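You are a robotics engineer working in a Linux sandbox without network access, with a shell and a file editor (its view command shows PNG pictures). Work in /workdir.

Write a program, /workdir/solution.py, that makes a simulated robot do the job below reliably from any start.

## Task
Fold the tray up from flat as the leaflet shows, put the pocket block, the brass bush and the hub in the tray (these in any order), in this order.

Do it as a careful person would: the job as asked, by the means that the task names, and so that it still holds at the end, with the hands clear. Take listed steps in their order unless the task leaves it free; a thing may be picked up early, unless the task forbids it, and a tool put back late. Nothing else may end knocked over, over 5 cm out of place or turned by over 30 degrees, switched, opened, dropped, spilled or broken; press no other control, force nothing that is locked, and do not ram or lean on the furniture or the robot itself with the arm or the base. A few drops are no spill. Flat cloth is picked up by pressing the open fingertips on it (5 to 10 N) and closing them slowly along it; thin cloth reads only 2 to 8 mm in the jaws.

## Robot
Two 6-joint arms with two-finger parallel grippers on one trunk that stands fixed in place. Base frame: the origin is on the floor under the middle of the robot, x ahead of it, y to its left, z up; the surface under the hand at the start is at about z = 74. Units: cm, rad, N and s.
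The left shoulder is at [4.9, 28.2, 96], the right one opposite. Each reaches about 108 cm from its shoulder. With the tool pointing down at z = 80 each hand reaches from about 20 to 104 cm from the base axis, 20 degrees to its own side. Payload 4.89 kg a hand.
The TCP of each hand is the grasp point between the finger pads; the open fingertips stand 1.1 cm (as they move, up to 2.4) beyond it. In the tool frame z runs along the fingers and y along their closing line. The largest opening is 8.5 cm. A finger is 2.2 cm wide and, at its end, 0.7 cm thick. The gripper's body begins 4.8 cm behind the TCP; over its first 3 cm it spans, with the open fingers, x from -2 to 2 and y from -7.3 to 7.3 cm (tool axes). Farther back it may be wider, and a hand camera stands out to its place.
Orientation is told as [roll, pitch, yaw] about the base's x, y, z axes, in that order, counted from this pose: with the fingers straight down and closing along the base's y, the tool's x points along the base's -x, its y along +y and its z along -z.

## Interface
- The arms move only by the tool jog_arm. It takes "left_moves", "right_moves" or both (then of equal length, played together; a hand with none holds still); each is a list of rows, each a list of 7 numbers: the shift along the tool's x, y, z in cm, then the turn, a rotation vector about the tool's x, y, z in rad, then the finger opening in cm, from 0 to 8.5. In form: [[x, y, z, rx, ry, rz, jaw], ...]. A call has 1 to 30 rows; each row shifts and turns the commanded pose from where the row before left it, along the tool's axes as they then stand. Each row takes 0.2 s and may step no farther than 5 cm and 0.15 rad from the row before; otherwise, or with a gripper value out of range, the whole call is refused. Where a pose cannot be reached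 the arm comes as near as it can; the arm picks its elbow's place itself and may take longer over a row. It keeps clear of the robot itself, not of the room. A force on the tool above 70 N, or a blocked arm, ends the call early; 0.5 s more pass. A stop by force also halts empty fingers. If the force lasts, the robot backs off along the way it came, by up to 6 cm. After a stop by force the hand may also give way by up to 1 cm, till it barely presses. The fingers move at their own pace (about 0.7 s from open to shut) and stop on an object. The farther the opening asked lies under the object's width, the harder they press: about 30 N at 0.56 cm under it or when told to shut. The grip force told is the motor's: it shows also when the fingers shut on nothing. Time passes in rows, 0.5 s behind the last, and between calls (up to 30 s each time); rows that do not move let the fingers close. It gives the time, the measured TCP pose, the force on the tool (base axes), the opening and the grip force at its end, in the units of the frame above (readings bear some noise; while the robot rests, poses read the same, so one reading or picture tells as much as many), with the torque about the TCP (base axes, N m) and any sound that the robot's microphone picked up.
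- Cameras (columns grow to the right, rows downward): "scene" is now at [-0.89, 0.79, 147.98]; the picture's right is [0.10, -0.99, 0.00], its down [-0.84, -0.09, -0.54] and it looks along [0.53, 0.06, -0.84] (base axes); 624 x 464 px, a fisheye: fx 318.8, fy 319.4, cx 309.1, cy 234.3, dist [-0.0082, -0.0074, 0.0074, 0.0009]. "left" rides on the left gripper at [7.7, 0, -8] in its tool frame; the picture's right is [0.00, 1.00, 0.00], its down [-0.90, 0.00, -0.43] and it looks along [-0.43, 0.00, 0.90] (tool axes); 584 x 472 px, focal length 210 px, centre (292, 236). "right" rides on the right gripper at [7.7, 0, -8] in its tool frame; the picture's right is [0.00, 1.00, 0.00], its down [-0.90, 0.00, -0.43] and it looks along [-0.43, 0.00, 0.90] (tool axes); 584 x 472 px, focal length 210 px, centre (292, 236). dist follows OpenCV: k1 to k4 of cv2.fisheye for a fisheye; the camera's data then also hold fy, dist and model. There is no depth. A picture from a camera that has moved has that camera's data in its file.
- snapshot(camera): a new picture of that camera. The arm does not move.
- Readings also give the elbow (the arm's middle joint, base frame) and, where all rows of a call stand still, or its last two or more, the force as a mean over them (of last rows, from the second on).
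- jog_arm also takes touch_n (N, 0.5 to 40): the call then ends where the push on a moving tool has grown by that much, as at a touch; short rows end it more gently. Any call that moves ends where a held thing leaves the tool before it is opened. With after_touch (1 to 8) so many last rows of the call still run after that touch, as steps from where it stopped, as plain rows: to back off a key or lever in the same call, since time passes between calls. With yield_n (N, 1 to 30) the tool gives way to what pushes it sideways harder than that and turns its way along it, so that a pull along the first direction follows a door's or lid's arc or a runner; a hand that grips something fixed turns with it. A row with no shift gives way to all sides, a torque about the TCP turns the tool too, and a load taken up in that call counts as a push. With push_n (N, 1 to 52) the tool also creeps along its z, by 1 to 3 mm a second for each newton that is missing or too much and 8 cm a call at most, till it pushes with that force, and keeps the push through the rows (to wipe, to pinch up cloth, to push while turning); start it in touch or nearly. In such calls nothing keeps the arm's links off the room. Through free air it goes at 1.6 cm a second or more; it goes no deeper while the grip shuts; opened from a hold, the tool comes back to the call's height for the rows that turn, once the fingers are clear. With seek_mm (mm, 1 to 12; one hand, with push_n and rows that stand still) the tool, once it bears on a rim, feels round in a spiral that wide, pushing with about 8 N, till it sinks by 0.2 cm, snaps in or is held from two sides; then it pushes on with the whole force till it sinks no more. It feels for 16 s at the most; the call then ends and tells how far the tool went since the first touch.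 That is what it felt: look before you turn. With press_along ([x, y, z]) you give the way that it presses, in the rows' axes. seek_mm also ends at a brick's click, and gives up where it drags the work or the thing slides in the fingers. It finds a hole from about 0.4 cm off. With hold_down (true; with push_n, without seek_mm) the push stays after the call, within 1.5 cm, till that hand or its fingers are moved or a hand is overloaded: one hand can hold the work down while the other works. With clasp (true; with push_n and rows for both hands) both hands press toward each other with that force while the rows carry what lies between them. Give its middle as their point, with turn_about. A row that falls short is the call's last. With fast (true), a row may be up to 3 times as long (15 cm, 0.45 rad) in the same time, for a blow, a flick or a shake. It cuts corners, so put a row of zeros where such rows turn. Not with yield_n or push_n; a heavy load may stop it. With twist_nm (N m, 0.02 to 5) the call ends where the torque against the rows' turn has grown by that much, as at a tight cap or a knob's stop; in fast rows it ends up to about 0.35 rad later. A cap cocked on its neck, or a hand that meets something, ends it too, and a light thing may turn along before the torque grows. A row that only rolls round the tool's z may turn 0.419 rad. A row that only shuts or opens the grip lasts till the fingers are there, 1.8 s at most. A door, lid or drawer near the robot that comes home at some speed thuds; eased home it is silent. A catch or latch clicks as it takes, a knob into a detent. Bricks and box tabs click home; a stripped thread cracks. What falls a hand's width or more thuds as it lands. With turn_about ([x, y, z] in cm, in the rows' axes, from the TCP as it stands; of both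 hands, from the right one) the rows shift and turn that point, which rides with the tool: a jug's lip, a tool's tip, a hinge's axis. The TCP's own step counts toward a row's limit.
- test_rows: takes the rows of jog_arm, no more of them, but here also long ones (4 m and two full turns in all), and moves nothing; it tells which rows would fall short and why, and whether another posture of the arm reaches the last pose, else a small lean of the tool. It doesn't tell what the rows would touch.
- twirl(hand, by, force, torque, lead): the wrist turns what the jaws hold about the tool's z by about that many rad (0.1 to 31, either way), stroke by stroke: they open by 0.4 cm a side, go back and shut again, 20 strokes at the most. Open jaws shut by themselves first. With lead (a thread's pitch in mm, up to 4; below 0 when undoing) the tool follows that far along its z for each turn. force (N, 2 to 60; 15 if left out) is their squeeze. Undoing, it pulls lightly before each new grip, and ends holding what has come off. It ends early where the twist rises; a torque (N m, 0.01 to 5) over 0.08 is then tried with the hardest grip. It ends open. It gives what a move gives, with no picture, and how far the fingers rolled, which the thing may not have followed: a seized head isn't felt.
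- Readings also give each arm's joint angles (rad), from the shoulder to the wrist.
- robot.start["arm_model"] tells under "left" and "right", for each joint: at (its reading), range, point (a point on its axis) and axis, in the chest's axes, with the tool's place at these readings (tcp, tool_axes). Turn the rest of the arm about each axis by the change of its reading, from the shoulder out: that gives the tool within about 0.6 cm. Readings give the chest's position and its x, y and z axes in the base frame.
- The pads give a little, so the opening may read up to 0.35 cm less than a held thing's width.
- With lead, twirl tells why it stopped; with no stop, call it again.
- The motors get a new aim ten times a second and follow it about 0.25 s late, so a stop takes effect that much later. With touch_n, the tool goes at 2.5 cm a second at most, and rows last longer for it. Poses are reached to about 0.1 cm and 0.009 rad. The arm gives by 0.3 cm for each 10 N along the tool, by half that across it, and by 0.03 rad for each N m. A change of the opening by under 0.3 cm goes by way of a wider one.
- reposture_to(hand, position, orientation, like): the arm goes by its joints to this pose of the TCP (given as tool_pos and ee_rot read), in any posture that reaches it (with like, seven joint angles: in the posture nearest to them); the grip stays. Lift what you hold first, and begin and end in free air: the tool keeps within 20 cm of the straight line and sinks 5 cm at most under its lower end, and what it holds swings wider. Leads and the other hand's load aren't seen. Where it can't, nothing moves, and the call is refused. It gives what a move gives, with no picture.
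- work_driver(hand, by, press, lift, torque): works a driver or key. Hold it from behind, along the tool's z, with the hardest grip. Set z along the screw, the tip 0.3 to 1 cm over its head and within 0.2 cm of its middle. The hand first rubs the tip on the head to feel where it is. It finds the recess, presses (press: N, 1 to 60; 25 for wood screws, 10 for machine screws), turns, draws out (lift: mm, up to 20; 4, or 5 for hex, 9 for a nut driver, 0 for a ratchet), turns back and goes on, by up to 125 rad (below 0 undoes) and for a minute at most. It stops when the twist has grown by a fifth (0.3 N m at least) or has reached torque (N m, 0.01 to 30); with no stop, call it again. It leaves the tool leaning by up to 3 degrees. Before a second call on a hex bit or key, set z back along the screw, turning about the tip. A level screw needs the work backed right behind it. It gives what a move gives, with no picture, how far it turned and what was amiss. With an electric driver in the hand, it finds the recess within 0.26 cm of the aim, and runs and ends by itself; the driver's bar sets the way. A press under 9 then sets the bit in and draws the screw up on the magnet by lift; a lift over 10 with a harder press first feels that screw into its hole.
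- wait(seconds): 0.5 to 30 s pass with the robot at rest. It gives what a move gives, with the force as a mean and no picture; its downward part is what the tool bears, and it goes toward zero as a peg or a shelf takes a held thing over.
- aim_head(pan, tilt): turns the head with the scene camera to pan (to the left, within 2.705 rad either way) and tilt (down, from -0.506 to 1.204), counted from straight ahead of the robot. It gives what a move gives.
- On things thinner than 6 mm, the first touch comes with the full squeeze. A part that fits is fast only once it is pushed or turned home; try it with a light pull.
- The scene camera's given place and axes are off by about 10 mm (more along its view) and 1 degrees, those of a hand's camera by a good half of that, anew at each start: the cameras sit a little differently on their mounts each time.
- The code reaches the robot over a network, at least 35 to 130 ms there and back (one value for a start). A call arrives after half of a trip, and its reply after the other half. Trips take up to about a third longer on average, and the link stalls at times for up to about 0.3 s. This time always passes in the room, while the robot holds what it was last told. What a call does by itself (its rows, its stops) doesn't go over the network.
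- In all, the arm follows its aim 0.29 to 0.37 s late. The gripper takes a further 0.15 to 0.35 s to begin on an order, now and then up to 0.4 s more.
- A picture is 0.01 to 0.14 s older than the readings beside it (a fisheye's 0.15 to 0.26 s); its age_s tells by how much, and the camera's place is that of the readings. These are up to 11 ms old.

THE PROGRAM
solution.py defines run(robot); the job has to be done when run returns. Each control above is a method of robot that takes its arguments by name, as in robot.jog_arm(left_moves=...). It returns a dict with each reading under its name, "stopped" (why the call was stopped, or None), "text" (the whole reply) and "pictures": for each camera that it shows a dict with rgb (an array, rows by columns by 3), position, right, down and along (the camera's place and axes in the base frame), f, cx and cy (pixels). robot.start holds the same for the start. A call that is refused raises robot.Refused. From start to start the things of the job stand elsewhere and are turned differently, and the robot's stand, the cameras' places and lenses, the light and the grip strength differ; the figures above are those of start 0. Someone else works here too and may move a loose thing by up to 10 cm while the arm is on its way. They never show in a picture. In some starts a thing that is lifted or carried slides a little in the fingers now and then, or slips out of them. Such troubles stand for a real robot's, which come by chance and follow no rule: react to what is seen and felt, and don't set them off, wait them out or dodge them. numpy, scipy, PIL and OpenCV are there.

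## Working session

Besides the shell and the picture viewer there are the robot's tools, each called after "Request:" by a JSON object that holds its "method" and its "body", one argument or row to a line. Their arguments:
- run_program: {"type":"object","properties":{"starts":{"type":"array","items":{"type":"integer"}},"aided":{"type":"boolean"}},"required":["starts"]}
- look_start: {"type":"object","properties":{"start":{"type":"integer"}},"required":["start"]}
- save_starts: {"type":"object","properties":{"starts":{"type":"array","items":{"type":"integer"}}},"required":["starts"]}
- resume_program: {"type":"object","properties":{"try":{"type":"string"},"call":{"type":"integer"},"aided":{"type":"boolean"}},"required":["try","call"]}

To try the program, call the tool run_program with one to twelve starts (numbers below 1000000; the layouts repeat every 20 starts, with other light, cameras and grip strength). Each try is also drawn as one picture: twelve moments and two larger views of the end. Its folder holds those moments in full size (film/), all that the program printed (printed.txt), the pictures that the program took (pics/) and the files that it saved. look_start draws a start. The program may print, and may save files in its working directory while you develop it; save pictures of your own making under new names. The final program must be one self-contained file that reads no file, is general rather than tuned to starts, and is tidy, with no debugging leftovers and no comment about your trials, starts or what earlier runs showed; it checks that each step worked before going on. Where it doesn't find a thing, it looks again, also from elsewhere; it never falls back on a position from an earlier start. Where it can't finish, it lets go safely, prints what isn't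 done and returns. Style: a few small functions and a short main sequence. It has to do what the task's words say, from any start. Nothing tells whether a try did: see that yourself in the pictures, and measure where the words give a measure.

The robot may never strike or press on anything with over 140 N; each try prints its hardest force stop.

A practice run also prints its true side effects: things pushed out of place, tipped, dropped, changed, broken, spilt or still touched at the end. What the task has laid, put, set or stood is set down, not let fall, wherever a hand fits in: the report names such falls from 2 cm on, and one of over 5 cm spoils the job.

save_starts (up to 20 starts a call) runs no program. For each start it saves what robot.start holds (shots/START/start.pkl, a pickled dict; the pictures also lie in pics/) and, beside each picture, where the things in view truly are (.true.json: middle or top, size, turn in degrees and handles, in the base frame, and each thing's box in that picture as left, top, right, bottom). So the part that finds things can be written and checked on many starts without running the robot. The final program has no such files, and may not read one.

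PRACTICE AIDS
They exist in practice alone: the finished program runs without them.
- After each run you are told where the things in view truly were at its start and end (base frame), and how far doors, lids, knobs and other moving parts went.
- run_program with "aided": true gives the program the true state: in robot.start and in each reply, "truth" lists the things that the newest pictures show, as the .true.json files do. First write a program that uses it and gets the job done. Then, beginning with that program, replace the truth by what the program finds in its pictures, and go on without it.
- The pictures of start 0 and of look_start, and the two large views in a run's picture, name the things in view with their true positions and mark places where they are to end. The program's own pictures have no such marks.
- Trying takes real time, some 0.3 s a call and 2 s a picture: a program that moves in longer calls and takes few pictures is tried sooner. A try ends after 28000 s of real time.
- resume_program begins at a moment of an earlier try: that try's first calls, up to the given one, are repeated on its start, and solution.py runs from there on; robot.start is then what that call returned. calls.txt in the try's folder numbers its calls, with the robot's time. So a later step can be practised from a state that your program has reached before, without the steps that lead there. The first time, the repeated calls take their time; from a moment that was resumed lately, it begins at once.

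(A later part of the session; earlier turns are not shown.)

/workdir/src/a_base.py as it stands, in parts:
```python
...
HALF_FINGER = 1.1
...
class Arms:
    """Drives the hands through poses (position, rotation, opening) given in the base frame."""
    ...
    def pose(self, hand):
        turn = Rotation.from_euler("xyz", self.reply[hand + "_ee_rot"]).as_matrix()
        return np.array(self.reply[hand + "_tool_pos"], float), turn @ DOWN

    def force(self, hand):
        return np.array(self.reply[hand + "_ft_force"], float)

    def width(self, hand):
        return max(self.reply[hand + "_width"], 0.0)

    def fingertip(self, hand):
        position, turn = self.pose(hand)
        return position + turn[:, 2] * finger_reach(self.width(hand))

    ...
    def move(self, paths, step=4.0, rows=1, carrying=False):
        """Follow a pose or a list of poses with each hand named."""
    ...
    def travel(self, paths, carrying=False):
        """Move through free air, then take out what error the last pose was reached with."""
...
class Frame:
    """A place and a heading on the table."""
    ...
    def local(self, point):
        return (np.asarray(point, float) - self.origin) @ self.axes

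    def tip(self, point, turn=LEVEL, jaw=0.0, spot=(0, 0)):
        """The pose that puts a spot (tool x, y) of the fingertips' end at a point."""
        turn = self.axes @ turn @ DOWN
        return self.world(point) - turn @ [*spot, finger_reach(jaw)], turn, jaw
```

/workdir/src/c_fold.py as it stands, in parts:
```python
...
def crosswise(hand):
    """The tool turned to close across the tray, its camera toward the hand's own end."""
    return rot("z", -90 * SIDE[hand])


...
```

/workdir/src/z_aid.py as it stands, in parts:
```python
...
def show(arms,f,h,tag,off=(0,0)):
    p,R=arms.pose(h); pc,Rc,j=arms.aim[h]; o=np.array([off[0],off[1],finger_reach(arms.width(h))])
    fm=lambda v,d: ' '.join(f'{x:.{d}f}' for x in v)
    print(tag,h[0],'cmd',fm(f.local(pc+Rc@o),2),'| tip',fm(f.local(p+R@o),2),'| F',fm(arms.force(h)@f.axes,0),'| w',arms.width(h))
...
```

Request:
{"method": "run_program", "body": {
  "starts": [8,14,13,7,10,12],
  "aided": true
}}

```text
start 8: the program ran to its end; ended at 225 s after 96 calls; force stops 1, the hardest at 70 N; side effects: despatch is still touched; picture: runs/029_start8/film.png
truly, at the start (base frame, cm): tray middle [52.4, 10.8, 74.1], turned 132.0 degrees; pocket block middle [52.6, 39.0, 75.1], turned -135.0 degrees; tray inside top [52.1, 10.5, 74.3], turned 132.0 degrees; brass bush middle [61.4, -29.1, 75.6], turned -129.0 degrees; hub middle [55.6, -19.4, 75.3], turned 159.0 degrees; tray left back ear middle [54.8, -4.8, 74.1], turned to 0.0 degrees (shut 90.0, open 0.0); tray right front ear middle [50.0, 26.3, 74.1], turned to 0.0 degrees (shut 90.0, open 0.0); tray front wall middle [58.9, 16.6, 74.1], turned to 0.0 degrees (shut 90.0, open 0.0); tray left inner wall middle [65.1, -3.5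, 74.1], turned to 0.0 degrees (shut 90.0, open 0.0); tray left wall top middle [63.2, -1.4, 74.1], turned to 0.0 degrees (shut 90.0, open 0.0); tray left outer wall middle [61.3, 0.8, 74.1], turned to 0.0 degrees (shut 90.0, open 0.0); tray right outer wall middle [43.5, 20.8, 74.1], turned to 0.0 degrees (shut 90.0, open 0.0); tray right wall top middle [41.5, 22.9, 74.1], turned to 0.0 degrees (shut 90.0, open 0.0); tray leaflet middle [83.5, 13.7, 87.3], turned -86.0 degrees; tray back wall middle [45.9, 5.0, 74.1], turned to 0.0 degrees (shut 90.0, open 0.0); tray right inner wall middle [39.7, 25.0, 74.1], turned to 0.0 degrees (shut 90.0, open 0.0)
truly, at the end (base frame, cm): tray middle [52.3, 10.8, 74.1], turned 132.0 degrees; pocket block middle [52.6, 39.0, 75.1], turned -135.0 degrees; tray inside top [52.0, 10.6, 74.3], turned 132.0 degrees; hub middle [55.6, -19.4, 75.3], turned 159.0 degrees; tray right inner wall middle [39.4, 25.0, 74.2], turned to -0.0 degrees (shut 90.0, open 0.0); tray right wall top middle [41.3, 22.9, 74.2], turned to -0.0 degrees (shut 90.0, open 0.0); tray front wall middle [57.2, 15.3, 76.7], turned to 79.8 degrees (shut 90.0, open 0.0); tray back wall middle [47.2, 6.3, 76.6], turned to 76.3 degrees (shut 90.0, open 0.0); tray left front ear middle [62.2, 5.7, 77.0], turned to 90.0 degrees (shut 90.0, open 0.0); tray left back ear middle [56.3, 0.3, 77.1], turned to 89.9 degrees (shut 90.0, open 0.0); tray right outer wall middle [43.3, 20.8, 74.2], turned to 0.0 degrees (shut 90.0, open 0.0); tray left outer wall middle [61.3, 0.9, 74.2], turned to 0.0 degrees (shut 90.0, open 0.0); tray right front ear middle [48.0, 21.3, 77.0], turned to 86.9 degrees (shut 90.0, open 0.0); tray left wall top middle [63.2, -1.3, 74.2],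 turned to -0.0 degrees (shut 90.0, open 0.0); tray right back ear middle [42.2, 15.9, 77.1], turned to 89.3 degrees (shut 90.0, open 0.0); tray left inner wall middle [65.1, -3.4, 74.2], turned to -0.0 degrees (shut 90.0, open 0.0)
truly, parts that move: tray left back ear turns from 90 (shut) to 0 (open) degrees: 0 at the start, -0.4 to 151 on the way, 89.9 at the end; tray right front ear turns from 90 (shut) to 0 (open) degrees: 0 at the start, -2.3 to 147.8 on the way, 86.9 at the end; tray front wall turns from 90 (shut) to 0 (open) degrees: 0 at the start, 0 to 135.5 on the way, 79.8 at the end; tray left inner wall turns from 90 (shut) to 0 (open) degrees: 0 at the start, 0 to 0 on the way, -0 at the end; tray left wall top turns from 90 (shut) to 0 (open) degrees: 0 at the start, 0 to 0 on the way, -0 at the end; tray left outer wall turns from 90 (shut) to 0 (open) degrees: 0 at the start, 0 to 0 on the way, 0 at the end; tray right outer wall turns from 90 (shut) to 0 (open) degrees: 0 at the start, 0 to 0 on the way, 0 at the end; tray right wall top turns from 90 (shut) to 0 (open) degrees: 0 at the start, 0 to 0 on the way, -0 at the end
TROUBLE stopped in row 3 (left hand): the force on the tool passed its limit at 70 N (the readings are from after the stop); the commanded pose is now the measured one

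start 14: the program ran to its end; ended at 395 s after 170 calls; force stops 0; side effects: despatch right roll is still touched; picture: runs/029_start14/film.png
truly, at the start (base frame, cm): tray middle [57.1, 0.2, 74.1], turned 44.0 degrees; pocket block middle [60.4, 33.7, 75.1], turned 7.0 degrees; tray inside top [56.8, 0.5, 74.3], turned 44.0 degrees; brass bush middle [58.6, -32.9, 75.6], turned -86.0 degrees; hub middle [60.8, -22.6, 75.3], turned -22.0 degrees; tray right back ear middle [60.7, 15.6, 74.1], turned to 0.0 degrees (shut 90.0, open 0.0); tray right inner wall middle [70.9, 13.5, 74.1], turned to 0.0 degrees (shut 90.0, open 0.0); tray right wall top middle [68.9, 11.5, 74.1], turned to 0.0 degrees (shut 90.0, open 0.0); tray left front ear middle [53.5, -15.1, 74.1], turned to 0.0 degrees (shut 90.0, open 0.0); tray right outer wall middle [66.8, 9.5, 74.1], turned to 0.0 degrees (shut 90.0, open 0.0); tray front wall middle [63.1, -6.1, 74.1], turned to 0.0 degrees (shut 90.0, open 0.0); tray leaflet middle [91.4, 5.3, 87.3], turned -81.0 degrees; tray right front ear middle [72.6, 3.2, 74.1], turned to 0.0 degrees (shut 90.0, open 0.0); tray left outer wall middle [47.4, -9.0, 74.1], turned to 0.0 degrees (shut 90.0, open 0.0); tray left wall top middle [45.3, -11.0, 74.1], turned to 0.0 degrees (shut 90.0, open 0.0); tray back wall middle [51.1, 6.6, 74.1], turned to 0.0 degrees (shut 90.0, open 0.0)
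truly, at the end (base frame, cm): tray middle [57.0, 0.5, 74.1], turned 43.0 degrees; pocket block middle [60.4, 33.7, 75.1], turned 7.0 degrees; tray inside top [56.7, 0.7, 74.3], turned 43.0 degrees; brass bush middle [58.6, -32.9, 75.6], turned -86.0 degrees; hub middle [60.8, -22.6, 75.3], turned -22.0 degrees; tray left inner wall middle [43.2, -12.5, 75.2], turned to 19.3 degrees (shut 90.0, open 0.0); tray front wall middle [61.2, -4.0, 76.7], turned to 91.4 degrees (shut 90.0, open 0.0); tray back wall middle [52.8, 4.9, 76.7], turned to 91.4 degrees (shut 90.0, open 0.0); tray right inner wall middle [64.4, 7.4, 76.7], turned to 85.2 degrees (shut 90.0, open 0.0); tray left wall top middle [45.1, -10.7, 74.2], turned to 2.7 degrees (shut 90.0, open 0.0); tray right outer wall middle [64.9, 7.9, 76.7], turned to 90.0 degrees (shut 90.0, open 0.0); tray right wall top middle [64.6, 7.6, 79.2], turned to 94.8 degrees (shut 90.0, open 0.0); tray left outer wall middle [47.2, -8.7, 74.2], turned to 0.3 degrees (shut 90.0, open 0.0); tray left back ear middle [46.9, -4.4, 76.5], turned to 87.4 degrees (shut 90.0, open 0.0); tray left front ear middle [51.6, -9.3, 76.5], turned to 87.1 degrees (shut 90.0, open 0.0); tray leaflet middle [91.4, 5.3, 87.3], turned -81.0 degrees
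truly, parts that move: tray right back ear turns from 90 (shut) to 0 (open) degrees: 0 at the start, -1.2 to 151 on the way, 89.6 at the end; tray right inner wall turns from 90 (shut) to 0 (open) degrees: 0 at the start, 0 to 106.7 on the way, 85.2 at the end; tray right wall top turns from 90 (shut) to 0 (open) degrees: 0 at the start, 0 to 99.4 on the way, 94.8 at the end; tray left front ear turns from 90 (shut) to 0 (open) degrees: 0 at the start, -0.5 to 149.7 on the way, 87.1 at the end; tray right outer wall turns from 90 (shut) to 0 (open) degrees: 0 at the start, -0.1 to 90.5 on the way, 90 at the end; tray front wall turns from 90 (shut) to 0 (open) degrees: 0 at the start, 0 to 134.3 on the way, 91.4 at the end; tray right front ear turns from 90 (shut) to 0 (open) degrees: 0 at the start, -0.5 to 151.5 on the way, 89.6 at the end; tray left outer wall turns from 90 (shut) to 0 (open) degrees: 0 at the start, -0.1 to 9.5 on the way, 0.3 at the end
TROUBLE the card's edge slipped off the finger

start 13: the program ran to its end; ended at 133 s after 62 calls; force stops 0; side effects: despatch is still touched; picture: runs/029_start13/film.png
truly, at the start (base frame, cm): tray middle [63.9, -27.5, 74.1], turned -116.0 degrees; pocket block middle [68.1, 22.8, 75.1], turned -86.0 degrees; tray inside top [64.2, -27.7, 74.3], turned -116.0 degrees; brass bush middle [68.9, -56.3, 75.6], turned -178.0 degrees; hub middle [79.9, -38.6, 75.3], turned 92.0 degrees; tray right front ear middle [50.4, -35.6, 74.1], turned to 0.0 degrees (shut 90.0, open 0.0); tray right inner wall middle [55.5, -44.7, 74.1], turned to 0.0 degrees (shut 90.0, open 0.0); tray right wall top middle [56.7, -42.2, 74.1], turned to 0.0 degrees (shut 90.0, open 0.0); tray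 right outer wall middle [58.0, -39.6, 74.1], turned to 0.0 degrees (shut 90.0, open 0.0); tray left front ear middle [62.0, -11.9, 74.1], turned to 0.0 degrees (shut 90.0, open 0.0); tray right back ear middle [65.8, -43.2, 74.1], turned to 0.0 degrees (shut 90.0, open 0.0); tray front wall middle [56.0, -23.7, 74.1], turned to 0.0 degrees (shut 90.0, open 0.0); tray left inner wall middle [72.3, -10.3, 74.1], turned to 0.0 degrees (shut 90.0, open 0.0); tray left wall top middle [71.0, -12.9, 74.1], turned to 0.0 degrees (shut 90.0, open 0.0); tray left outer wall middle [69.7, -15.5, 74.1], turned to 0.0 degrees (shut 90.0, open 0.0); tray back wall middle [71.7, -31.4, 74.1], turned to 0.0 degrees (shut 90.0, open 0.0)
truly, at the end (base frame, cm): tray middle [63.8, -27.5, 74.1], turned -116.0 degrees; tray inside top [64.1, -27.7, 74.3], turned -116.0 degrees; brass bush middle [68.9, -56.3, 75.6], turned -178.0 degrees; hub middle [79.9, -38.6, 75.3], turned 92.0 degrees; tray back wall middle [69.7, -30.5, 76.7], turned to 79.4 degrees (shut 90.0, open 0.0); tray front wall middle [57.7, -24.6, 76.6], turned to 76.6 degrees (shut 90.0, open 0.0); tray left back ear middle [75.5, -18.6, 76.5], turned to -0.2 degrees (shut 90.0, open 0.0); tray right outer wall middle [57.9, -39.6, 74.2], turned to 0.1 degrees (shut 90.0, open 0.0); tray right back ear middle [63.9, -42.3, 76.5], turned to -0.2 degrees (shut 90.0, open 0.0); tray right front ear middle [51.9, -36.4, 76.5], turned to -0.2 degrees (shut 90.0, open 0.0); tray left outer wall middle [69.7, -15.5, 74.2], turned to 0.1 degrees (shut 90.0, open 0.0); tray left wall top middle [71.0, -12.9, 74.2], turned to -0.0 degrees (shut 90.0, open 0.0); tray left inner wall middle [72.2, -10.4, 74.2], turned to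 -0.0 degrees (shut 90.0, open 0.0); tray right wall top middle [56.6, -42.1, 74.2], turned to -0.0 degrees (shut 90.0, open 0.0); tray left front ear middle [64.7, -16.3, 77.1], turned to 90.3 degrees (shut 90.0, open 0.0); tray right inner wall middle [55.3, -44.7, 74.2], turned to -0.0 degrees (shut 90.0, open 0.0)
truly, parts that move: tray right front ear turns from 90 (shut) to 0 (open) degrees: 0 at the start, -0.2 to 0 on the way, -0.2 at the end; tray right inner wall turns from 90 (shut) to 0 (open) degrees: 0 at the start, 0 to 0 on the way, -0 at the end; tray right wall top turns from 90 (shut) to 0 (open) degrees: 0 at the start, 0 to 0 on the way, -0 at the end; tray right outer wall turns from 90 (shut) to 0 (open) degrees: 0 at the start, 0 to 0.1 on the way, 0.1 at the end; tray left front ear turns from 90 (shut) to 0 (open) degrees: 0 at the start, -0.2 to 151.4 on the way, 90.3 at the end; tray right back ear turns from 90 (shut) to 0 (open) degrees: 0 at the start, -0.2 to 0 on the way, -0.2 at the end; tray front wall turns from 90 (shut) to 0 (open) degrees: 0 at the start, 0 to 134.1 on the way, 76.6 at the end; tray left inner wall turns from 90 (shut) to 0 (open) degrees: 0 at the start, 0 to 0 on the way, -0 at the end
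TROUBLE the left hand did not get where it was sent

start 7: the program ran to its end; ended at 365 s after 156 calls; force stops 1, the hardest at 70 N; side effects: despatch is still touched; despatch left roll is still touched; picture: runs/029_start7/film.png
truly, at the start (base frame, cm): tray middle [42.3, 0.5, 74.1], turned -112.0 degrees; pocket block middle [49.9, 28.8, 75.1], turned -177.0 degrees; tray inside top [42.7, 0.4, 74.3], turned -112.0 degrees; brass bush middle [47.1, -43.9, 75.6], turned 144.0 degrees; hub middle [59.5, -35.1, 75.3], turned 20.0 degrees; tray leaflet middle [68.3, -5.1, 87.3], turned -100.0 degrees; tray left back ear middle [55.3, 9.5, 74.1], turned to 0.0 degrees (shut 90.0, open 0.0); tray left outer wall middle [47.4, 12.9, 74.1], turned to 0.0 degrees (shut 90.0, open 0.0); tray left wall top middle [48.5, 15.6, 74.1], turned to 0.0 degrees (shut 90.0, open 0.0); tray back wall middle [50.4, -2.8, 74.1], turned to 0.0 degrees (shut 90.0, open 0.0); tray left inner wall middle [49.6, 18.2, 74.1], turned to 0.0 degrees (shut 90.0, open 0.0); tray left front ear middle [39.4, 16.0, 74.1], turned to 0.0 degrees (shut 90.0, open 0.0); tray front wall middle [34.3, 3.8, 74.1], turned to 0.0 degrees (shut 90.0, open 0.0); tray right back ear middle [45.3, -14.9, 74.1], turned to 0.0 degrees (shut 90.0, open 0.0); tray right outer wall middle [37.3, -11.9, 74.1], turned to 0.0 degrees (shut 90.0, open 0.0); tray right inner wall middle [35.1, -17.2, 74.1], turned to 0.0 degrees (shut 90.0, open 0.0)
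truly, at the end (base frame, cm): tray middle [42.2, 1.2, 74.1], turned -114.0 degrees; pocket block middle [56.4, 27.9, 75.1], turned -175.0 degrees; tray inside top [42.6, 1.1, 74.3], turned -114.0 degrees; brass bush middle [47.1, -43.9, 75.6], turned 144.0 degrees; hub middle [59.5, -35.1, 75.3], turned 20.0 degrees; tray right inner wall middle [34.6, -16.3, 74.3], turned to 0.6 degrees (shut 90.0, open 0.0); tray back wall middle [47.8, -1.2, 76.7], turned to 91.5 degrees (shut 90.0, open 0.0); tray front wall middle [36.5, 3.7, 76.7], turned to 87.0 degrees (shut 90.0, open 0.0); tray right wall top middle [35.7, -13.7, 74.2], turned to 0.5 degrees (shut 90.0, open 0.0); tray left inner wall middle [46.3, 10.5, 76.7], turned to 84.5 degrees (shut 90.0, open 0.0); tray left outer wall middle [46.6, 11.2, 76.7], turned to 89.5 degrees (shut 90.0, open 0.0); tray left wall top middle [46.4, 10.9, 79.2], turned to 94.9 degrees (shut 90.0, open 0.0); tray right outer wall middle [36.9, -11.1, 74.2], turned to 0.5 degrees (shut 90.0, open 0.0); tray right front ear middle [34.7, -7.1, 76.7], turned to 86.2 degrees (shut 90.0, open 0.0); tray right back ear middle [41.1, -9.9, 76.5], turned to 87.4 degrees (shut 90.0, open 0.0); tray leaflet middle [68.3, -5.1, 87.3], turned -100.0 degrees
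truly, parts that move: tray left back ear turns from 90 (shut) to 0 (open) degrees: 0 at the start, 0 to 152.4 on the way, 89.5 at the end; tray left outer wall turns from 90 (shut) to 0 (open) degrees: 0 at the start, -0.1 to 90.5 on the way, 89.5 at the end; tray left wall top turns from 90 (shut) to 0 (open) degrees: 0 at the start, 0 to 98.5 on the way, 94.9 at the end; tray back wall turns from 90 (shut) to 0 (open) degrees: 0 at the start, 0 to 133.6 on the way, 91.5 at the end; tray left inner wall turns from 90 (shut) to 0 (open) degrees: 0 at the start, 0 to 109.9 on the way, 84.5 at the end; tray left front ear turns from 90 (shut) to 0 (open) degrees: 0 at the start, -2.2 to 151.5 on the way, 89.5 at the end; tray front wall turns from 90 (shut) to 0 (open) degrees: 0 at the start, 0 to 135.4 on the way, 87 at the end; tray right back ear turns from 90 (shut) to 0 (open) degrees: 0 at the start, 0 to 149.2 on the way, 87.4 at the end
TROUBLE stopped in row 4 (left hand): the force on the tool passed its limit at 70 N (the readings are from after the stop); the commanded pose is now the measured one

start 10: the program ran to its end; ended at 477 s after 202 calls; force stops 0; side effects: none; picture: runs/029_start10/film.png
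truly, at the start (base frame, cm): tray middle [69.3, 9.2, 74.1], turned 121.0 degrees; pocket block middle [78.5, 32.4, 75.1], turned -145.0 degrees; tray inside top [68.9, 9.0, 74.3], turned 121.0 degrees; brass bush middle [64.3, -40.7, 75.6], turned 171.0 degrees; hub middle [54.8, -16.4, 75.3], turned 42.0 degrees; tray right front ear middle [69.9, 24.9, 74.1], turned to 0.0 degrees (shut 90.0, open 0.0); tray right wall top middle [60.9, 23.2, 74.1], turned to 0.0 degrees (shut 90.0, open 0.0); tray right inner wall middle [59.5, 25.6, 74.1], turned to 0.0 degrees (shut 90.0, open 0.0); tray right outer wall middle [62.4, 20.7, 74.1], turned to 0.0 degrees (shut 90.0, open 0.0); tray front wall middle [76.8, 13.7, 74.1], turned to 0.0 degrees (shut 90.0, open 0.0); tray right back ear middle [55.1, 16.1, 74.1], turned to 0.0 degrees (shut 90.0, open 0.0); tray back wall middle [61.8, 4.7, 74.1], turned to 0.0 degrees (shut 90.0, open 0.0); tray left back ear middle [68.7, -6.5, 74.1], turned to 0.0 degrees (shut 90.0, open 0.0); tray left front ear middle [83.4, 2.3, 74.1], turned to 0.0 degrees (shut 90.0, open 0.0); tray left outer wall middle [76.2, -2.3, 74.1], turned to 0.0 degrees (shut 90.0, open 0.0); tray left inner wall middle [79.1, -7.2, 74.1], turned to 0.0 degrees (shut 90.0, open 0.0)
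truly, at the end (base frame, cm): tray middle [69.1, 9.2, 74.2], turned 121.0 degrees; pocket block middle [78.5, 32.4, 75.1], turned -145.0 degrees; tray inside top [68.8, 8.9, 74.3], turned 121.0 degrees; hub middle [54.8, -16.4, 75.3], turned 42.0 degrees; tray left wall top middle [74.5, 0.1, 79.2], turned to 91.7 degrees (shut 90.0, open 0.0); tray right wall top middle [63.7, 18.2, 79.2], turned to 95.2 degrees (shut 90.0, open 0.0); tray left front ear middle [77.4, 1.9, 76.5], turned to 89.5 degrees (shut 90.0, open 0.0); tray left outer wall middle [74.7, -0.2, 76.7], turned to 89.5 degrees (shut 90.0, open 0.0); tray right outer wall middle [63.6, 18.5, 76.7], turned to 89.5 degrees (shut 90.0, open 0.0); tray left inner wall middle [74.3, 0.4, 76.7], turned to 87.5 degrees (shut 90.0, open 0.0); tray right inner wall middle [63.9, 17.9, 76.7], turned to 84.0 degrees (shut 90.0, open 0.0); tray left back ear middle [71.6, -1.6, 76.5], turned to 89.5 degrees (shut 90.0, open 0.0); tray right back ear middle [60.8, 16.5, 76.5], turned to 89.5 degrees (shut 90.0, open 0.0); tray front wall middle [74.4, 12.3, 76.7], turned to 91.2 degrees (shut 90.0, open 0.0); tray back wall middle [63.9, 6.0, 76.7], turned to 91.2 degrees (shut 90.0, open 0.0); tray leaflet middle [96.4, -10.0, 87.3], turned -104.0 degrees
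truly, parts that move: tray right front ear turns from 90 (shut) to 0 (open) degrees: 0 at the start, -1.7 to 153.6 on the way, 89.5 at the end; tray right wall top turns from 90 (shut) to 0 (open) degrees: 0 at the start, 0 to 98.8 on the way, 95.2 at the end; tray right inner wall turns from 90 (shut) to 0 (open) degrees: 0 at the start, 0 to 106.1 on the way, 84 at the end; tray right outer wall turns from 90 (shut) to 0 (open) degrees: 0 at the start, -0.1 to 90.5 on the way, 89.5 at the end; tray front wall turns from 90 (shut) to 0 (open) degrees: 0 at the start, 0 to 135.1 on the way, 91.2 at the end; tray right back ear turns from 90 (shut) to 0 (open) degrees: 0 at the start, -2.4 to 149.9 on the way, 89.5 at the end; tray back wall turns from 90 (shut) to 0 (open) degrees: 0 at the start, 0 to 135.5 on the way, 91.2 at the end; tray left back ear turns from 90 (shut) to 0 (open) degrees: 0 at the start, -2.4 to 151.7 on the way, 89.5 at the end
## seated 69.1 9.2 121.0 fw=91 lfe=90 lbe=90 rfe=90 rbe=90 low=90 lwt=92 liw=88 row=90 rwt=95 riw=84

start 12: the program ran to its end; ended at 367 s after 156 calls; force stops 1, the hardest at 70 N; side effects: despatch is still touched; picture: runs/029_start12/film.png
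truly, at the start (base frame, cm): tray middle [51.5, 8.2, 74.1], turned -128.0 degrees; pocket block middle [50.7, 40.1, 75.1], turned 101.0 degrees; tray inside top [51.8, 8.0, 74.3], turned -128.0 degrees; brass bush middle [71.8, -30.7, 75.6], turned -61.0 degrees; hub middle [57.1, -33.4, 75.3], turned -18.0 degrees; tray left inner wall middle [63.4, 23.2, 74.1], turned to 0.0 degrees (shut 90.0, open 0.0); tray left wall top middle [61.6, 21.0, 74.1], turned to 0.0 degrees (shut 90.0, open 0.0); tray left outer wall middle [59.8, 18.7, 74.1], turned to 0.0 degrees (shut 90.0, open 0.0); tray left front ear middle [53.0, 23.9, 74.1], turned to 0.0 degrees (shut 90.0, open 0.0); tray leaflet middle [81.0, 13.2, 87.3], turned -95.0 degrees; tray left back ear middle [66.4, 13.2, 74.1], turned to 0.0 degrees (shut 90.0, open 0.0); tray front wall middle [44.7, 13.6, 74.1], turned to 0.0 degrees (shut 90.0, open 0.0); tray back wall middle [58.4, 2.8, 74.1], turned to 0.0 degrees (shut 90.0, open 0.0); duct tape middle [84.0, 58.0, 76.4], turned -90.0 degrees; stapler arm middle [99.5, 37.9, 78.1], turned to -0.0 degrees (shut 0.0, open 9.0); stapler middle [99.5, 38.0, 75.6], turned -96.0 degrees
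truly, at the end (base frame, cm): tray middle [51.7, 8.8, 74.1], turned -129.0 degrees; pocket block middle [50.7, 40.1, 75.1], turned 101.0 degrees; tray inside top [52.0, 8.5, 74.3], turned -129.0 degrees; brass bush middle [71.8, -30.7, 75.6], turned -61.0 degrees; hub middle [57.1, -33.4, 75.3], turned -18.0 degrees; tray right inner wall middle [39.7, -6.1, 74.2], turned to -0.1 degrees (shut 90.0, open 0.0); tray front wall middle [46.9, 12.6, 76.7], turned to 90.5 degrees (shut 90.0, open 0.0); tray back wall middle [56.6, 4.8, 76.7], turned to 87.7 degrees (shut 90.0, open 0.0); tray right wall top middle [41.5, -3.9, 74.2], turned to -0.2 degrees (shut 90.0, open 0.0); tray left inner wall middle [58.0, 16.6, 77.0], turned to 106.5 degrees (shut 90.0, open 0.0); tray left outer wall middle [58.5, 17.2, 76.7], turned to 89.6 degrees (shut 90.0, open 0.0); tray left wall top middle [58.3, 17.0, 79.4], turned to 70.0 degrees (shut 90.0, open 0.0); tray right outer wall middle [43.3, -1.7, 74.2], turned to 0.3 degrees (shut 90.0, open 0.0); tray right front ear middle [42.2, 2.5, 76.6], turned to 83.6 degrees (shut 90.0, open 0.0); tray right back ear middle [47.7, -1.8, 76.7], turned to 84.9 degrees (shut 90.0, open 0.0); tray leaflet middle [81.0, 13.2, 87.3], turned -95.0 degrees
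truly, parts that move: tray left inner wall turns from 90 (shut) to 0 (open) degrees: 0 at the start, 0 to 109.8 on the way, 106.5 at the end; tray left wall top turns from 90 (shut) to 0 (open) degrees: 0 at the start, 0 to 98.7 on the way, 70 at the end; tray left outer wall turns from 90 (shut) to 0 (open) degrees: 0 at the start, -0.1 to 90.5 on the way, 89.6 at the end; tray left front ear turns from 90 (shut) to 0 (open) degrees: 0 at the start, 0 to 151.5 on the way, 89.5 at the end; tray left back ear turns from 90 (shut) to 0 (open) degrees: 0 at the start, 0 to 151.8 on the way, 89.5 at the end; tray front wall turns from 90 (shut) to 0 (open) degrees: 0 at the start, 0 to 133.9 on the way, 90.5 at the end; tray back wall turns from 90 (shut) to 0 (open) degrees: 0 at the start, 0 to 132.7 on the way, 87.7 at the end; stapler arm turns from 0 (shut) to 9 (open) degrees: -0 at the start, -0 to -0 on the way, -0 at the end
TROUBLE stopped in row 5 (left hand): the force on the tool passed its limit at 70 N (the readings are from after the stop); the commanded pose is now the measured one
```

```bash
cd /workdir; for r in runs/029*; do stat -c '%y %n' $r/printed.txt | cut -c12-19,36-; done
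```

```text
18:33:29 runs/029_start10/printed.txt
18:29:51 runs/029_start12/printed.txt
18:22:12 runs/029_start13/printed.txt
18:30:28 runs/029_start14/printed.txt
18:29:52 runs/029_start7/printed.txt
18:25:03 runs/029_start8/printed.txt
```

```bash
cd /workdir; for s in 8 14 13 7 12; do echo "=== $s"; tail -9 runs/029_start$s/trace.txt | cut -c1-330; tail -4 runs/029_start$s/calls.txt | cut -c1-150; done; grep -h prise runs/029*/trace.txt runs/028_start0/printed.txt | awk '{print $2,$3,$5,$7,$9}' | tr '\n' ';'
```

```text
=== 8
prise 13.9 14.4 z 6.5 u -0.47 rad 13.7
## wall 52.5 10.8 132.0 bw=80
prise 11.0 15.3 z 2.2 u -0.57 rad 14.9
## wall 52.3 10.8 132.0 fw=80 bw=79 lfe=-1 rfe=-1
## ears 52.4 10.8 132.0 fw=78 bw=77 lfe=-1 rfe=88 rbe=89
## ears 52.3 10.8 132.0 fw=78 bw=76 lfe=91 lbe=90 rfe=87 rbe=89
STOP stopped in row 3 (left hand): the force on the tool passed its limit at 70 N (the readings are from after the stop); the commanded pose is now the measured one
NOTE 225.1 ['stops so far: 1, the hardest at 70 N']
TROUBLE stopped in row 3 (left hand): the force on the tool passed its limit at 70 N (the readings are from after the stop); the commanded pose is now the measured one
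93 218.7 s snapshot
94 222.6 s jog_arm
95 223.9 s jog_arm
96 225.1 s jog_arm
=== 14
home True
## tucked 56.9 0.4 43.0 fw=92 bw=92 lfe=87 lbe=88 rfe=90 row=90 rwt=78 riw=101
seat l cmd 0.00 10.30 4.00 | tip 0.03 10.36 5.34 | F -7 -3 26 | w 0.01
['heard: click, click']
## seated 56.9 0.4 43.0 fw=92 lfe=87 lbe=87 rfe=90 rbe=90 row=90 rwt=91 riw=88
prise 15.8 11.6 z 5.2 u -0.27 rad 4.0
prise 8.2 14.8 z 7.9 u -0.74 rad 1.9
prise 9.7 16.2 z 9.7 u -0.87 rad 2.4
TROUBLE the card's edge slipped off the finger
167 390.3 s jog_arm
168 391.5 s jog_arm
169 393.2 s jog_arm
170 394.8 s jog_arm
=== 13
prise 11.3 15.3 z 7.6 u -0.56 rad 17.6
## wall 64.0 -27.6 -116.0 fw=79
prise 13.3 12.2 z 0.9 u -0.49 rad 10.3
## wall 63.8 -27.6 -116.0 fw=79 bw=79
NOTE 132.5 ['left hand out of reach, approached as far as the arm can: row 4 (row 4: joint 3 at its end (1 is at the shoulder); short by 3.7 cm and 0.0 rad)']
TROUBLE the left hand did not get where it was sent
59 117.2 s jog_arm
60 127.8 s wait
61 130.9 s jog_arm
62 132.5 s jog_arm
=== 7
shut l cmd 0.00 10.57 0.70 | tip 0.07 10.58 0.72 | F -0 -3 0 | w 0.96
home True
## tucked 42.0 0.7 -114.0 fw=87 bw=92 lbe=90 rfe=87 rbe=88 low=90 lwt=78 liw=101
seat l cmd -0.00 10.30 4.00 | tip 0.18 10.23 5.33 | F -7 -3 33 | w 0.01
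['heard: click, click']
## seated 42.0 0.8 -114.0 bw=92 lfe=90 lbe=90 rfe=86 rbe=87 low=89 lwt=93 liw=86
STOP stopped in row 4 (left hand): the force on the tool passed its limit at 70 N (the readings are from after the stop); the commanded pose is now the measured one
NOTE 365.0 ['stops so far: 1, the hardest at 70 N']
TROUBLE stopped in row 4 (left hand): the force on the tool passed its limit at 70 N (the readings are from after the stop); the commanded pose is now the measured one
153 360.7 s jog_arm
154 362.6 s jog_arm
155 363.8 s jog_arm
156 365.0 s jog_arm
=== 12
shut l cmd -0.00 10.58 0.70 | tip -0.00 10.49 0.77 | F 1 -3 -1 | w 0.95
home True
## tucked 51.2 8.2 -129.0 fw=92 bw=91 lbe=90 rfe=85 rbe=86 low=90 lwt=70 liw=108 row=1
seat l cmd 0.00 10.30 4.00 | tip 0.08 10.36 5.54 | F -12 -1 40 | w 0.0
[]
## seated 51.2 8.2 -129.0 bw=91 lfe=90 lbe=90 rfe=84 rbe=85 low=90 lwt=70 liw=107 row=1
STOP stopped in row 5 (left hand): the force on the tool passed its limit at 70 N (the readings are from after the stop); the commanded pose is now the measured one
NOTE 367.2 ['stops so far: 1, the hardest at 70 N']
TROUBLE stopped in row 5 (left hand): the force on the tool passed its limit at 70 N (the readings are from after the stop); the commanded pose is now the measured one
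153 362.8 s jog_arm
154 364.7 s jog_arm
155 365.8 s jog_arm
156 367.2 s jog_arm
17.9 11.2 7.4 -0.32 12.7;8.5 15.1 7.2 -0.66 16.4;16.4 9.5 9.0 -0.25 9.9;10.4 13.5 0.2 -0.46 9.5;11.7 13.9 5.0 -0.55 16.1;13.6 13.5 0.4 -0.48 9.8;4.8 12.2 1.3 -0.66 4.9;11.3 15.3 7.6 -0.56 17.6;13.3 12.2 0.9 -0.49 10.3;13.0 15.7 8.7 -0.50 19.9;14.4 14.5 2.7 -0.45 12.4;6.7 13.1 1.4 -0.60 12.8;15.8 11.6 5.2 -0.27 4.0;8.2 14.8 7.9 -0.74 1.9;9.7 16.2 9.7 -0.87 2.4;18.3 19.0 9.3 -0.31 16.1;4.8 12.5 4.3 -0.79 16.5;16.2 12.0 -0.3 -0.26 8.5;13.9 14.4 6.5 -0.47 13.7;11.0 15.3 2.2 -0.57 14.9;15.0 14.7 8.9 -0.43 0.3;10.9 19.8 7.5 -0.77 19.8;3.2 14.7 6.2 -0.83 13.3;9.9 11.3 7.5 -0.48 11.3;11.6 12.9 6.8 -0.42 10.5;
```

```bash
cd /workdir; for s in 8 7 12; do echo "=== $s"; tail -9 runs/029_start$s/calls.txt | tr '\n' ';'; ls runs/029_start$s/film | tail -2; done; python - <<'EOF'
import cv2,glob,numpy as np
ims=[]
for s in (8,7,12):
    f=cv2.imread(f'/workdir/runs/029_start{s}/film.png'); ims.append(f[600:1000])
cv2.imwrite('/workdir/mine/m.png',np.vstack(ims))
EOF
```

```text
=== 8
88 211.7 s jog_arm;89 214.0 s jog_arm;90 215.7 s jog_arm;91 217.2 s jog_arm;92 218.7 s jog_arm;93 218.7 s snapshot;94 222.6 s jog_arm;95 223.9 s jog_arm;96 225.1 s jog_arm;10_203s.png
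11_225s.png
=== 7
148 352.3 s jog_arm;149 353.8 s jog_arm;150 355.4 s jog_arm;151 355.4 s snapshot;152 359.4 s jog_arm;153 360.7 s jog_arm;154 362.6 s jog_arm;155 363.8 s jog_arm;156 365.0 s jog_arm;10_313s.png
11_365s.png
=== 12
148 354.4 s jog_arm;149 355.9 s jog_arm;150 357.4 s jog_arm;151 357.5 s snapshot;152 361.4 s jog_arm;153 362.8 s jog_arm;154 364.7 s jog_arm;155 365.8 s jog_arm;156 367.2 s jog_arm;10_314s.png
11_367s.png
```

View /workdir/mine/m.png

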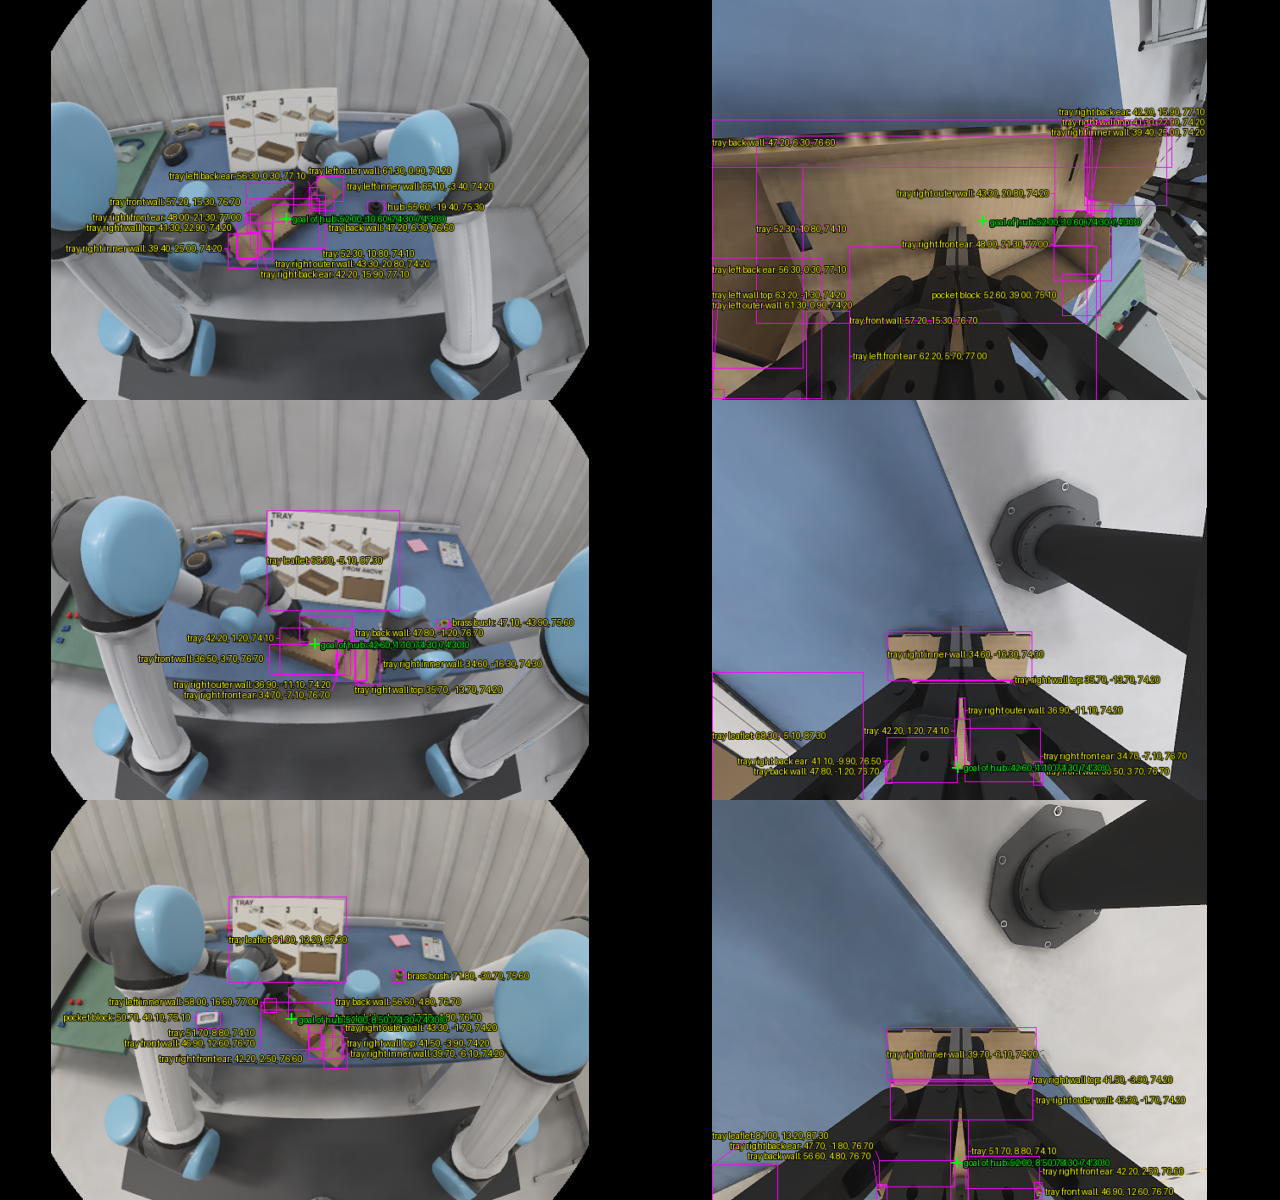

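```bash
cd /workdir/src
cat > t2.py <<'EOF'
PEEK=False
def run(robot):
    np.set_printoptions(suppress=True,precision=2)
    arms=Arms(robot); tray=Frame([52.3,10.8,74],42.0); h='left'; s=1
    def at(u,z): return tray.tip([0, s * (16.6 + u), z], crosswise(h), spot=(-HALF_FINGER, 0))
    print(arms.reply['text'])
    show(arms,tray,h,'start',(-1.1,0))
    for u,z in ((5.7,0.3),(5.7,0.1),(5.7,-0.12),(5.5,-0.12),(5.3,-0.12),(5.1,-0.12),(5.0,-0.12),(4.9,-0.12),(4.8,-0.12),(4.7,-0.12),(4.6,-0.12),(4.5,-0.12)):
        try: arms.move({h:at(u,z)},rows=2)
        except Trouble as e: print(e); break
        show(arms,tray,h,'',(-1.1,0)); print('    holder',arms.force('right')@tray.axes, tray.local(arms.fingertip('right')), Rotation.from_matrix(arms.pose(h)[1]@arms.aim[h][1].T).as_rotvec()*57.3)
    print(arms.reply['text'])
EOF
cat a_base.py c_fold.py z_aid.py t2.py > ../solution.py
```

```text
(no output)
```

Request:
{"method": "resume_program", "body": {
  "try": "029_start8",
  "call": 94,
  "aided": true
}}

```text
start 8: the program ran to its end; ended at 228 s after 5 calls; force stops 1, the hardest at 70 N; side effects: despatch is still touched; picture: runs/030_start8/film.png
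truly, at the start (base frame, cm): tray middle [52.4, 10.8, 74.1], turned 132.0 degrees; pocket block middle [52.6, 39.0, 75.1], turned -135.0 degrees; tray inside top [52.1, 10.5, 74.3], turned 132.0 degrees; brass bush middle [61.4, -29.1, 75.6], turned -129.0 degrees; hub middle [55.6, -19.4, 75.3], turned 159.0 degrees; tray left back ear middle [54.8, -4.8, 74.1], turned to 0.0 degrees (shut 90.0, open 0.0); tray right front ear middle [50.0, 26.3, 74.1], turned to 0.0 degrees (shut 90.0, open 0.0); tray front wall middle [58.9, 16.6, 74.1], turned to 0.0 degrees (shut 90.0, open 0.0); tray left inner wall middle [65.1, -3.5, 74.1], turned to 0.0 degrees (shut 90.0, open 0.0); tray left wall top middle [63.2, -1.4, 74.1], turned to 0.0 degrees (shut 90.0, open 0.0); tray left outer wall middle [61.3, 0.8, 74.1], turned to 0.0 degrees (shut 90.0, open 0.0); tray right outer wall middle [43.5, 20.8, 74.1], turned to 0.0 degrees (shut 90.0, open 0.0); tray right wall top middle [41.5, 22.9, 74.1], turned to 0.0 degrees (shut 90.0, open 0.0); tray leaflet middle [83.5, 13.7, 87.3], turned -86.0 degrees; tray back wall middle [45.9, 5.0, 74.1], turned to 0.0 degrees (shut 90.0, open 0.0); tray right inner wall middle [39.7, 25.0, 74.1], turned to 0.0 degrees (shut 90.0, open 0.0)
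truly, at the end (base frame, cm): tray middle [52.3, 10.8, 74.1], turned 132.0 degrees; pocket block middle [52.6, 39.0, 75.1], turned -135.0 degrees; tray inside top [52.0, 10.6, 74.3], turned 132.0 degrees; hub middle [55.6, -19.4, 75.3], turned 159.0 degrees; tray right inner wall middle [39.4, 25.0, 74.2], turned to -0.0 degrees (shut 90.0, open 0.0); tray right wall top middle [41.3, 22.9, 74.2], turned to -0.0 degrees (shut 90.0, open 0.0); tray front wall middle [57.2, 15.3, 76.7], turned to 79.5 degrees (shut 90.0, open 0.0); tray back wall middle [47.3, 6.3, 76.7], turned to 76.9 degrees (shut 90.0, open 0.0); tray left front ear middle [62.3, 5.7, 77.0], turned to 89.4 degrees (shut 90.0, open 0.0); tray left back ear middle [56.3, 0.4, 77.1], turned to 90.9 degrees (shut 90.0, open 0.0); tray right outer wall middle [43.3, 20.8, 74.2], turned to 0.0 degrees (shut 90.0, open 0.0); tray left outer wall middle [61.3, 0.9, 74.2], turned to 0.0 degrees (shut 90.0, open 0.0); tray right front ear middle [48.0, 21.4, 77.0], turned to 86.5 degrees (shut 90.0, open 0.0); tray left wall top middle [63.2, -1.2, 74.2], turned to -0.0 degrees (shut 90.0, open 0.0); tray right back ear middle [42.2, 15.9, 77.1], turned to 89.5 degrees (shut 90.0, open 0.0); tray left inner wall middle [65.1, -3.3, 74.2], turned to -0.0 degrees (shut 90.0, open 0.0)
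truly, parts that move: tray left back ear turns from 90 (shut) to 0 (open) degrees: 0 at the start, -0.3 to 152.6 on the way, 90.9 at the end; tray right front ear turns from 90 (shut) to 0 (open) degrees: 0 at the start, -1 to 147.2 on the way, 86.5 at the end; tray front wall turns from 90 (shut) to 0 (open) degrees: 0 at the start, 0 to 134.7 on the way, 79.5 at the end; tray left inner wall turns from 90 (shut) to 0 (open) degrees: 0 at the start, 0 to 0 on the way, -0 at the end; tray left wall top turns from 90 (shut) to 0 (open) degrees: 0 at the start, 0 to 0 on the way, -0 at the end; tray left outer wall turns from 90 (shut) to 0 (open) degrees: 0 at the start, 0 to 0 on the way, 0 at the end; tray right outer wall turns from 90 (shut) to 0 (open) degrees: 0 at the start, 0 to 0 on the way, 0 at the end; tray right wall top turns from 90 (shut) to 0 (open) degrees: 0 at the start, 0 to 0 on the way, -0 at the end
.3, 137.92]
right_tool_pos: [54.49, 8.49, 76.43]
right_ee_rot: [0.492, -0.009, 0.728]
right_ft_force: [-1.9, -4.8, 29.2]
right_moment: [0.02, 0.13, -0.04]
right_width: 0.02
right_gripper_force: 24.9
right_joint angles: [0.449, 0.789, 0.0, 1.536, 2.185, 1.096, -0.316]
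right_elbow: [32.81, -28.38, 125.68]
left joints allow a turn about the tool's z of: [2.094, -3.84]
chest position: [-0.05, -0.02, 96.0]
chest axes: [[1.0, -0.0001, 0.0006], [0.0001, 1.0, 0.0002], [-0.0006, -0.0002, 1.0]]
head pan, tilt: [0.0, 0.902]
start l cmd -0.16 22.36 1.02 | tip -0.16 22.36 1.02 | F 1 -0 -1 | w 0.0
 l cmd -0.00 22.30 0.30 | tip 0.19 22.29 0.27 | F -0 0 1 | w 0.0
    holder [-3.24 -1.66 29.5 ] [ 0.11 -2.06  0.33] [-0.2  -0.03 -0.13]
 l cmd -0.00 22.30 0.10 | tip 0.15 22.29 0.10 | F 0 -0 1 | w 0.0
    holder [-3.15 -2.01 29.4 ] [ 0.11 -2.06  0.33] [-0.13 -0.11 -0.13]
 l cmd -0.00 22.30 -0.12 | tip 0.18 22.24 0.03 | F -3 -1 5 | w 0.0
    holder [-2.47 -1.55 29.5 ] [ 0.11 -2.05  0.33] [-0.29 -0.11 -0.13]
 l cmd -0.00 22.10 -0.12 | tip 0.24 22.07 0.03 | F 0 0 0 | w 0.0
    holder [-5.39 -2.55 31.1 ] [ 0.11 -2.06  0.33] [-0.08  0.09 -0.13]
STOP stopped in row 1 (left hand): the force on the tool passed its limit at 70 N (the readings are from after the stop); the commanded pose is now the measured one
NOTE 228.3 ['stops so far: 1, the hardest at 70 N']
stopped in row 1 (left hand): the force on the tool passed its limit at 70 N (the readings are from after the stop); the commanded pose is now the measured one
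time: 228.3
left_tool_pos: [37.03, 28.17, 76.38]
left_ee_rot: [-0.002, -0.002, -0.84]
left_ft_force: [-0.2, -0.2, 1.9]
left_moment: [0.01, 0.01, 0.04]
left_width: 0.0
left_gripper_force: 23.6
left_joint angles: [0.012, 0.201, 0.0, 2.609, 2.81, 1.567, -0.827]
left_elbow: [14.65, 41.25, 137.63]
right_tool_pos: [54.51, 8.46, 76.55]
right_ee_rot: [0.497, -0.007, 0.728]
right_ft_force: [-2.3, -0.8, 3.8]
right_moment: [0.0, 0.06, 0.05]
right_width: 0.02
right_gripper_force: 24.9
right_joint angles: [0.447, 0.787, 0.0, 1.536, 2.18, 1.093, -0.318]
right_elbow: [32.93, -28.26, 126.02]
left joints allow a turn about the tool's z of: [2.094, -3.84]
chest position: [-0.0, -0.0, 95.99]
chest axes: [[1.0, 0.0, 0.0001], [0.0, 1.0, 0.0001], [-0.0001, -0.0001, 1.0]]
head pan, tilt: [0.0, 0.902]
stops so far: 1, the hardest at 70 N
stopped in row 1 (left hand): the force on the tool passed its limit at 70 N (the readings are from after the stop); the commanded pose is now the measured one
```

```bash
cd /workdir/src
cat > t2.py <<'EOF'
PEEK=False
def run(robot):
    np.set_printoptions(suppress=True,precision=2)
    arms=Arms(robot); tray=Frame([52.3,10.8,74],42.0); h='left'; s=1
    def at(u,z): return tray.tip([0, s * (16.6 + u), z], crosswise(h), spot=(-HALF_FINGER, 0))
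    for u,z in ((6.5,0.3),(6.5,0.0),(6.5,-0.12),(6.5,-0.3),(6.5,-0.6),(6.5,-0.12),(6.3,-0.12),(6.1,-0.12),(5.9,-0.12),(5.7,-0.12),(5.5,-0.12),(5.3,-0.12),(5.1,-0.12)):
        try:
            L=[]
            for i in range(4):
                arms.move({h:at(u,z)},rows=1); L.append(np.round(arms.force(h)@tray.axes).astype(int).tolist())
            print(u,z,L,arms.reply.get('left_mean force'),tray.local(arms.fingertip(h)),arms.reply['left_moment'],arms.width(h))
        except Trouble as e: print(u,z,L,'X'); arms.travel({h:at(u,1)})
EOF
cat a_base.py c_fold.py z_aid.py t2.py > ../solution.py
```

```text
(no output)
```

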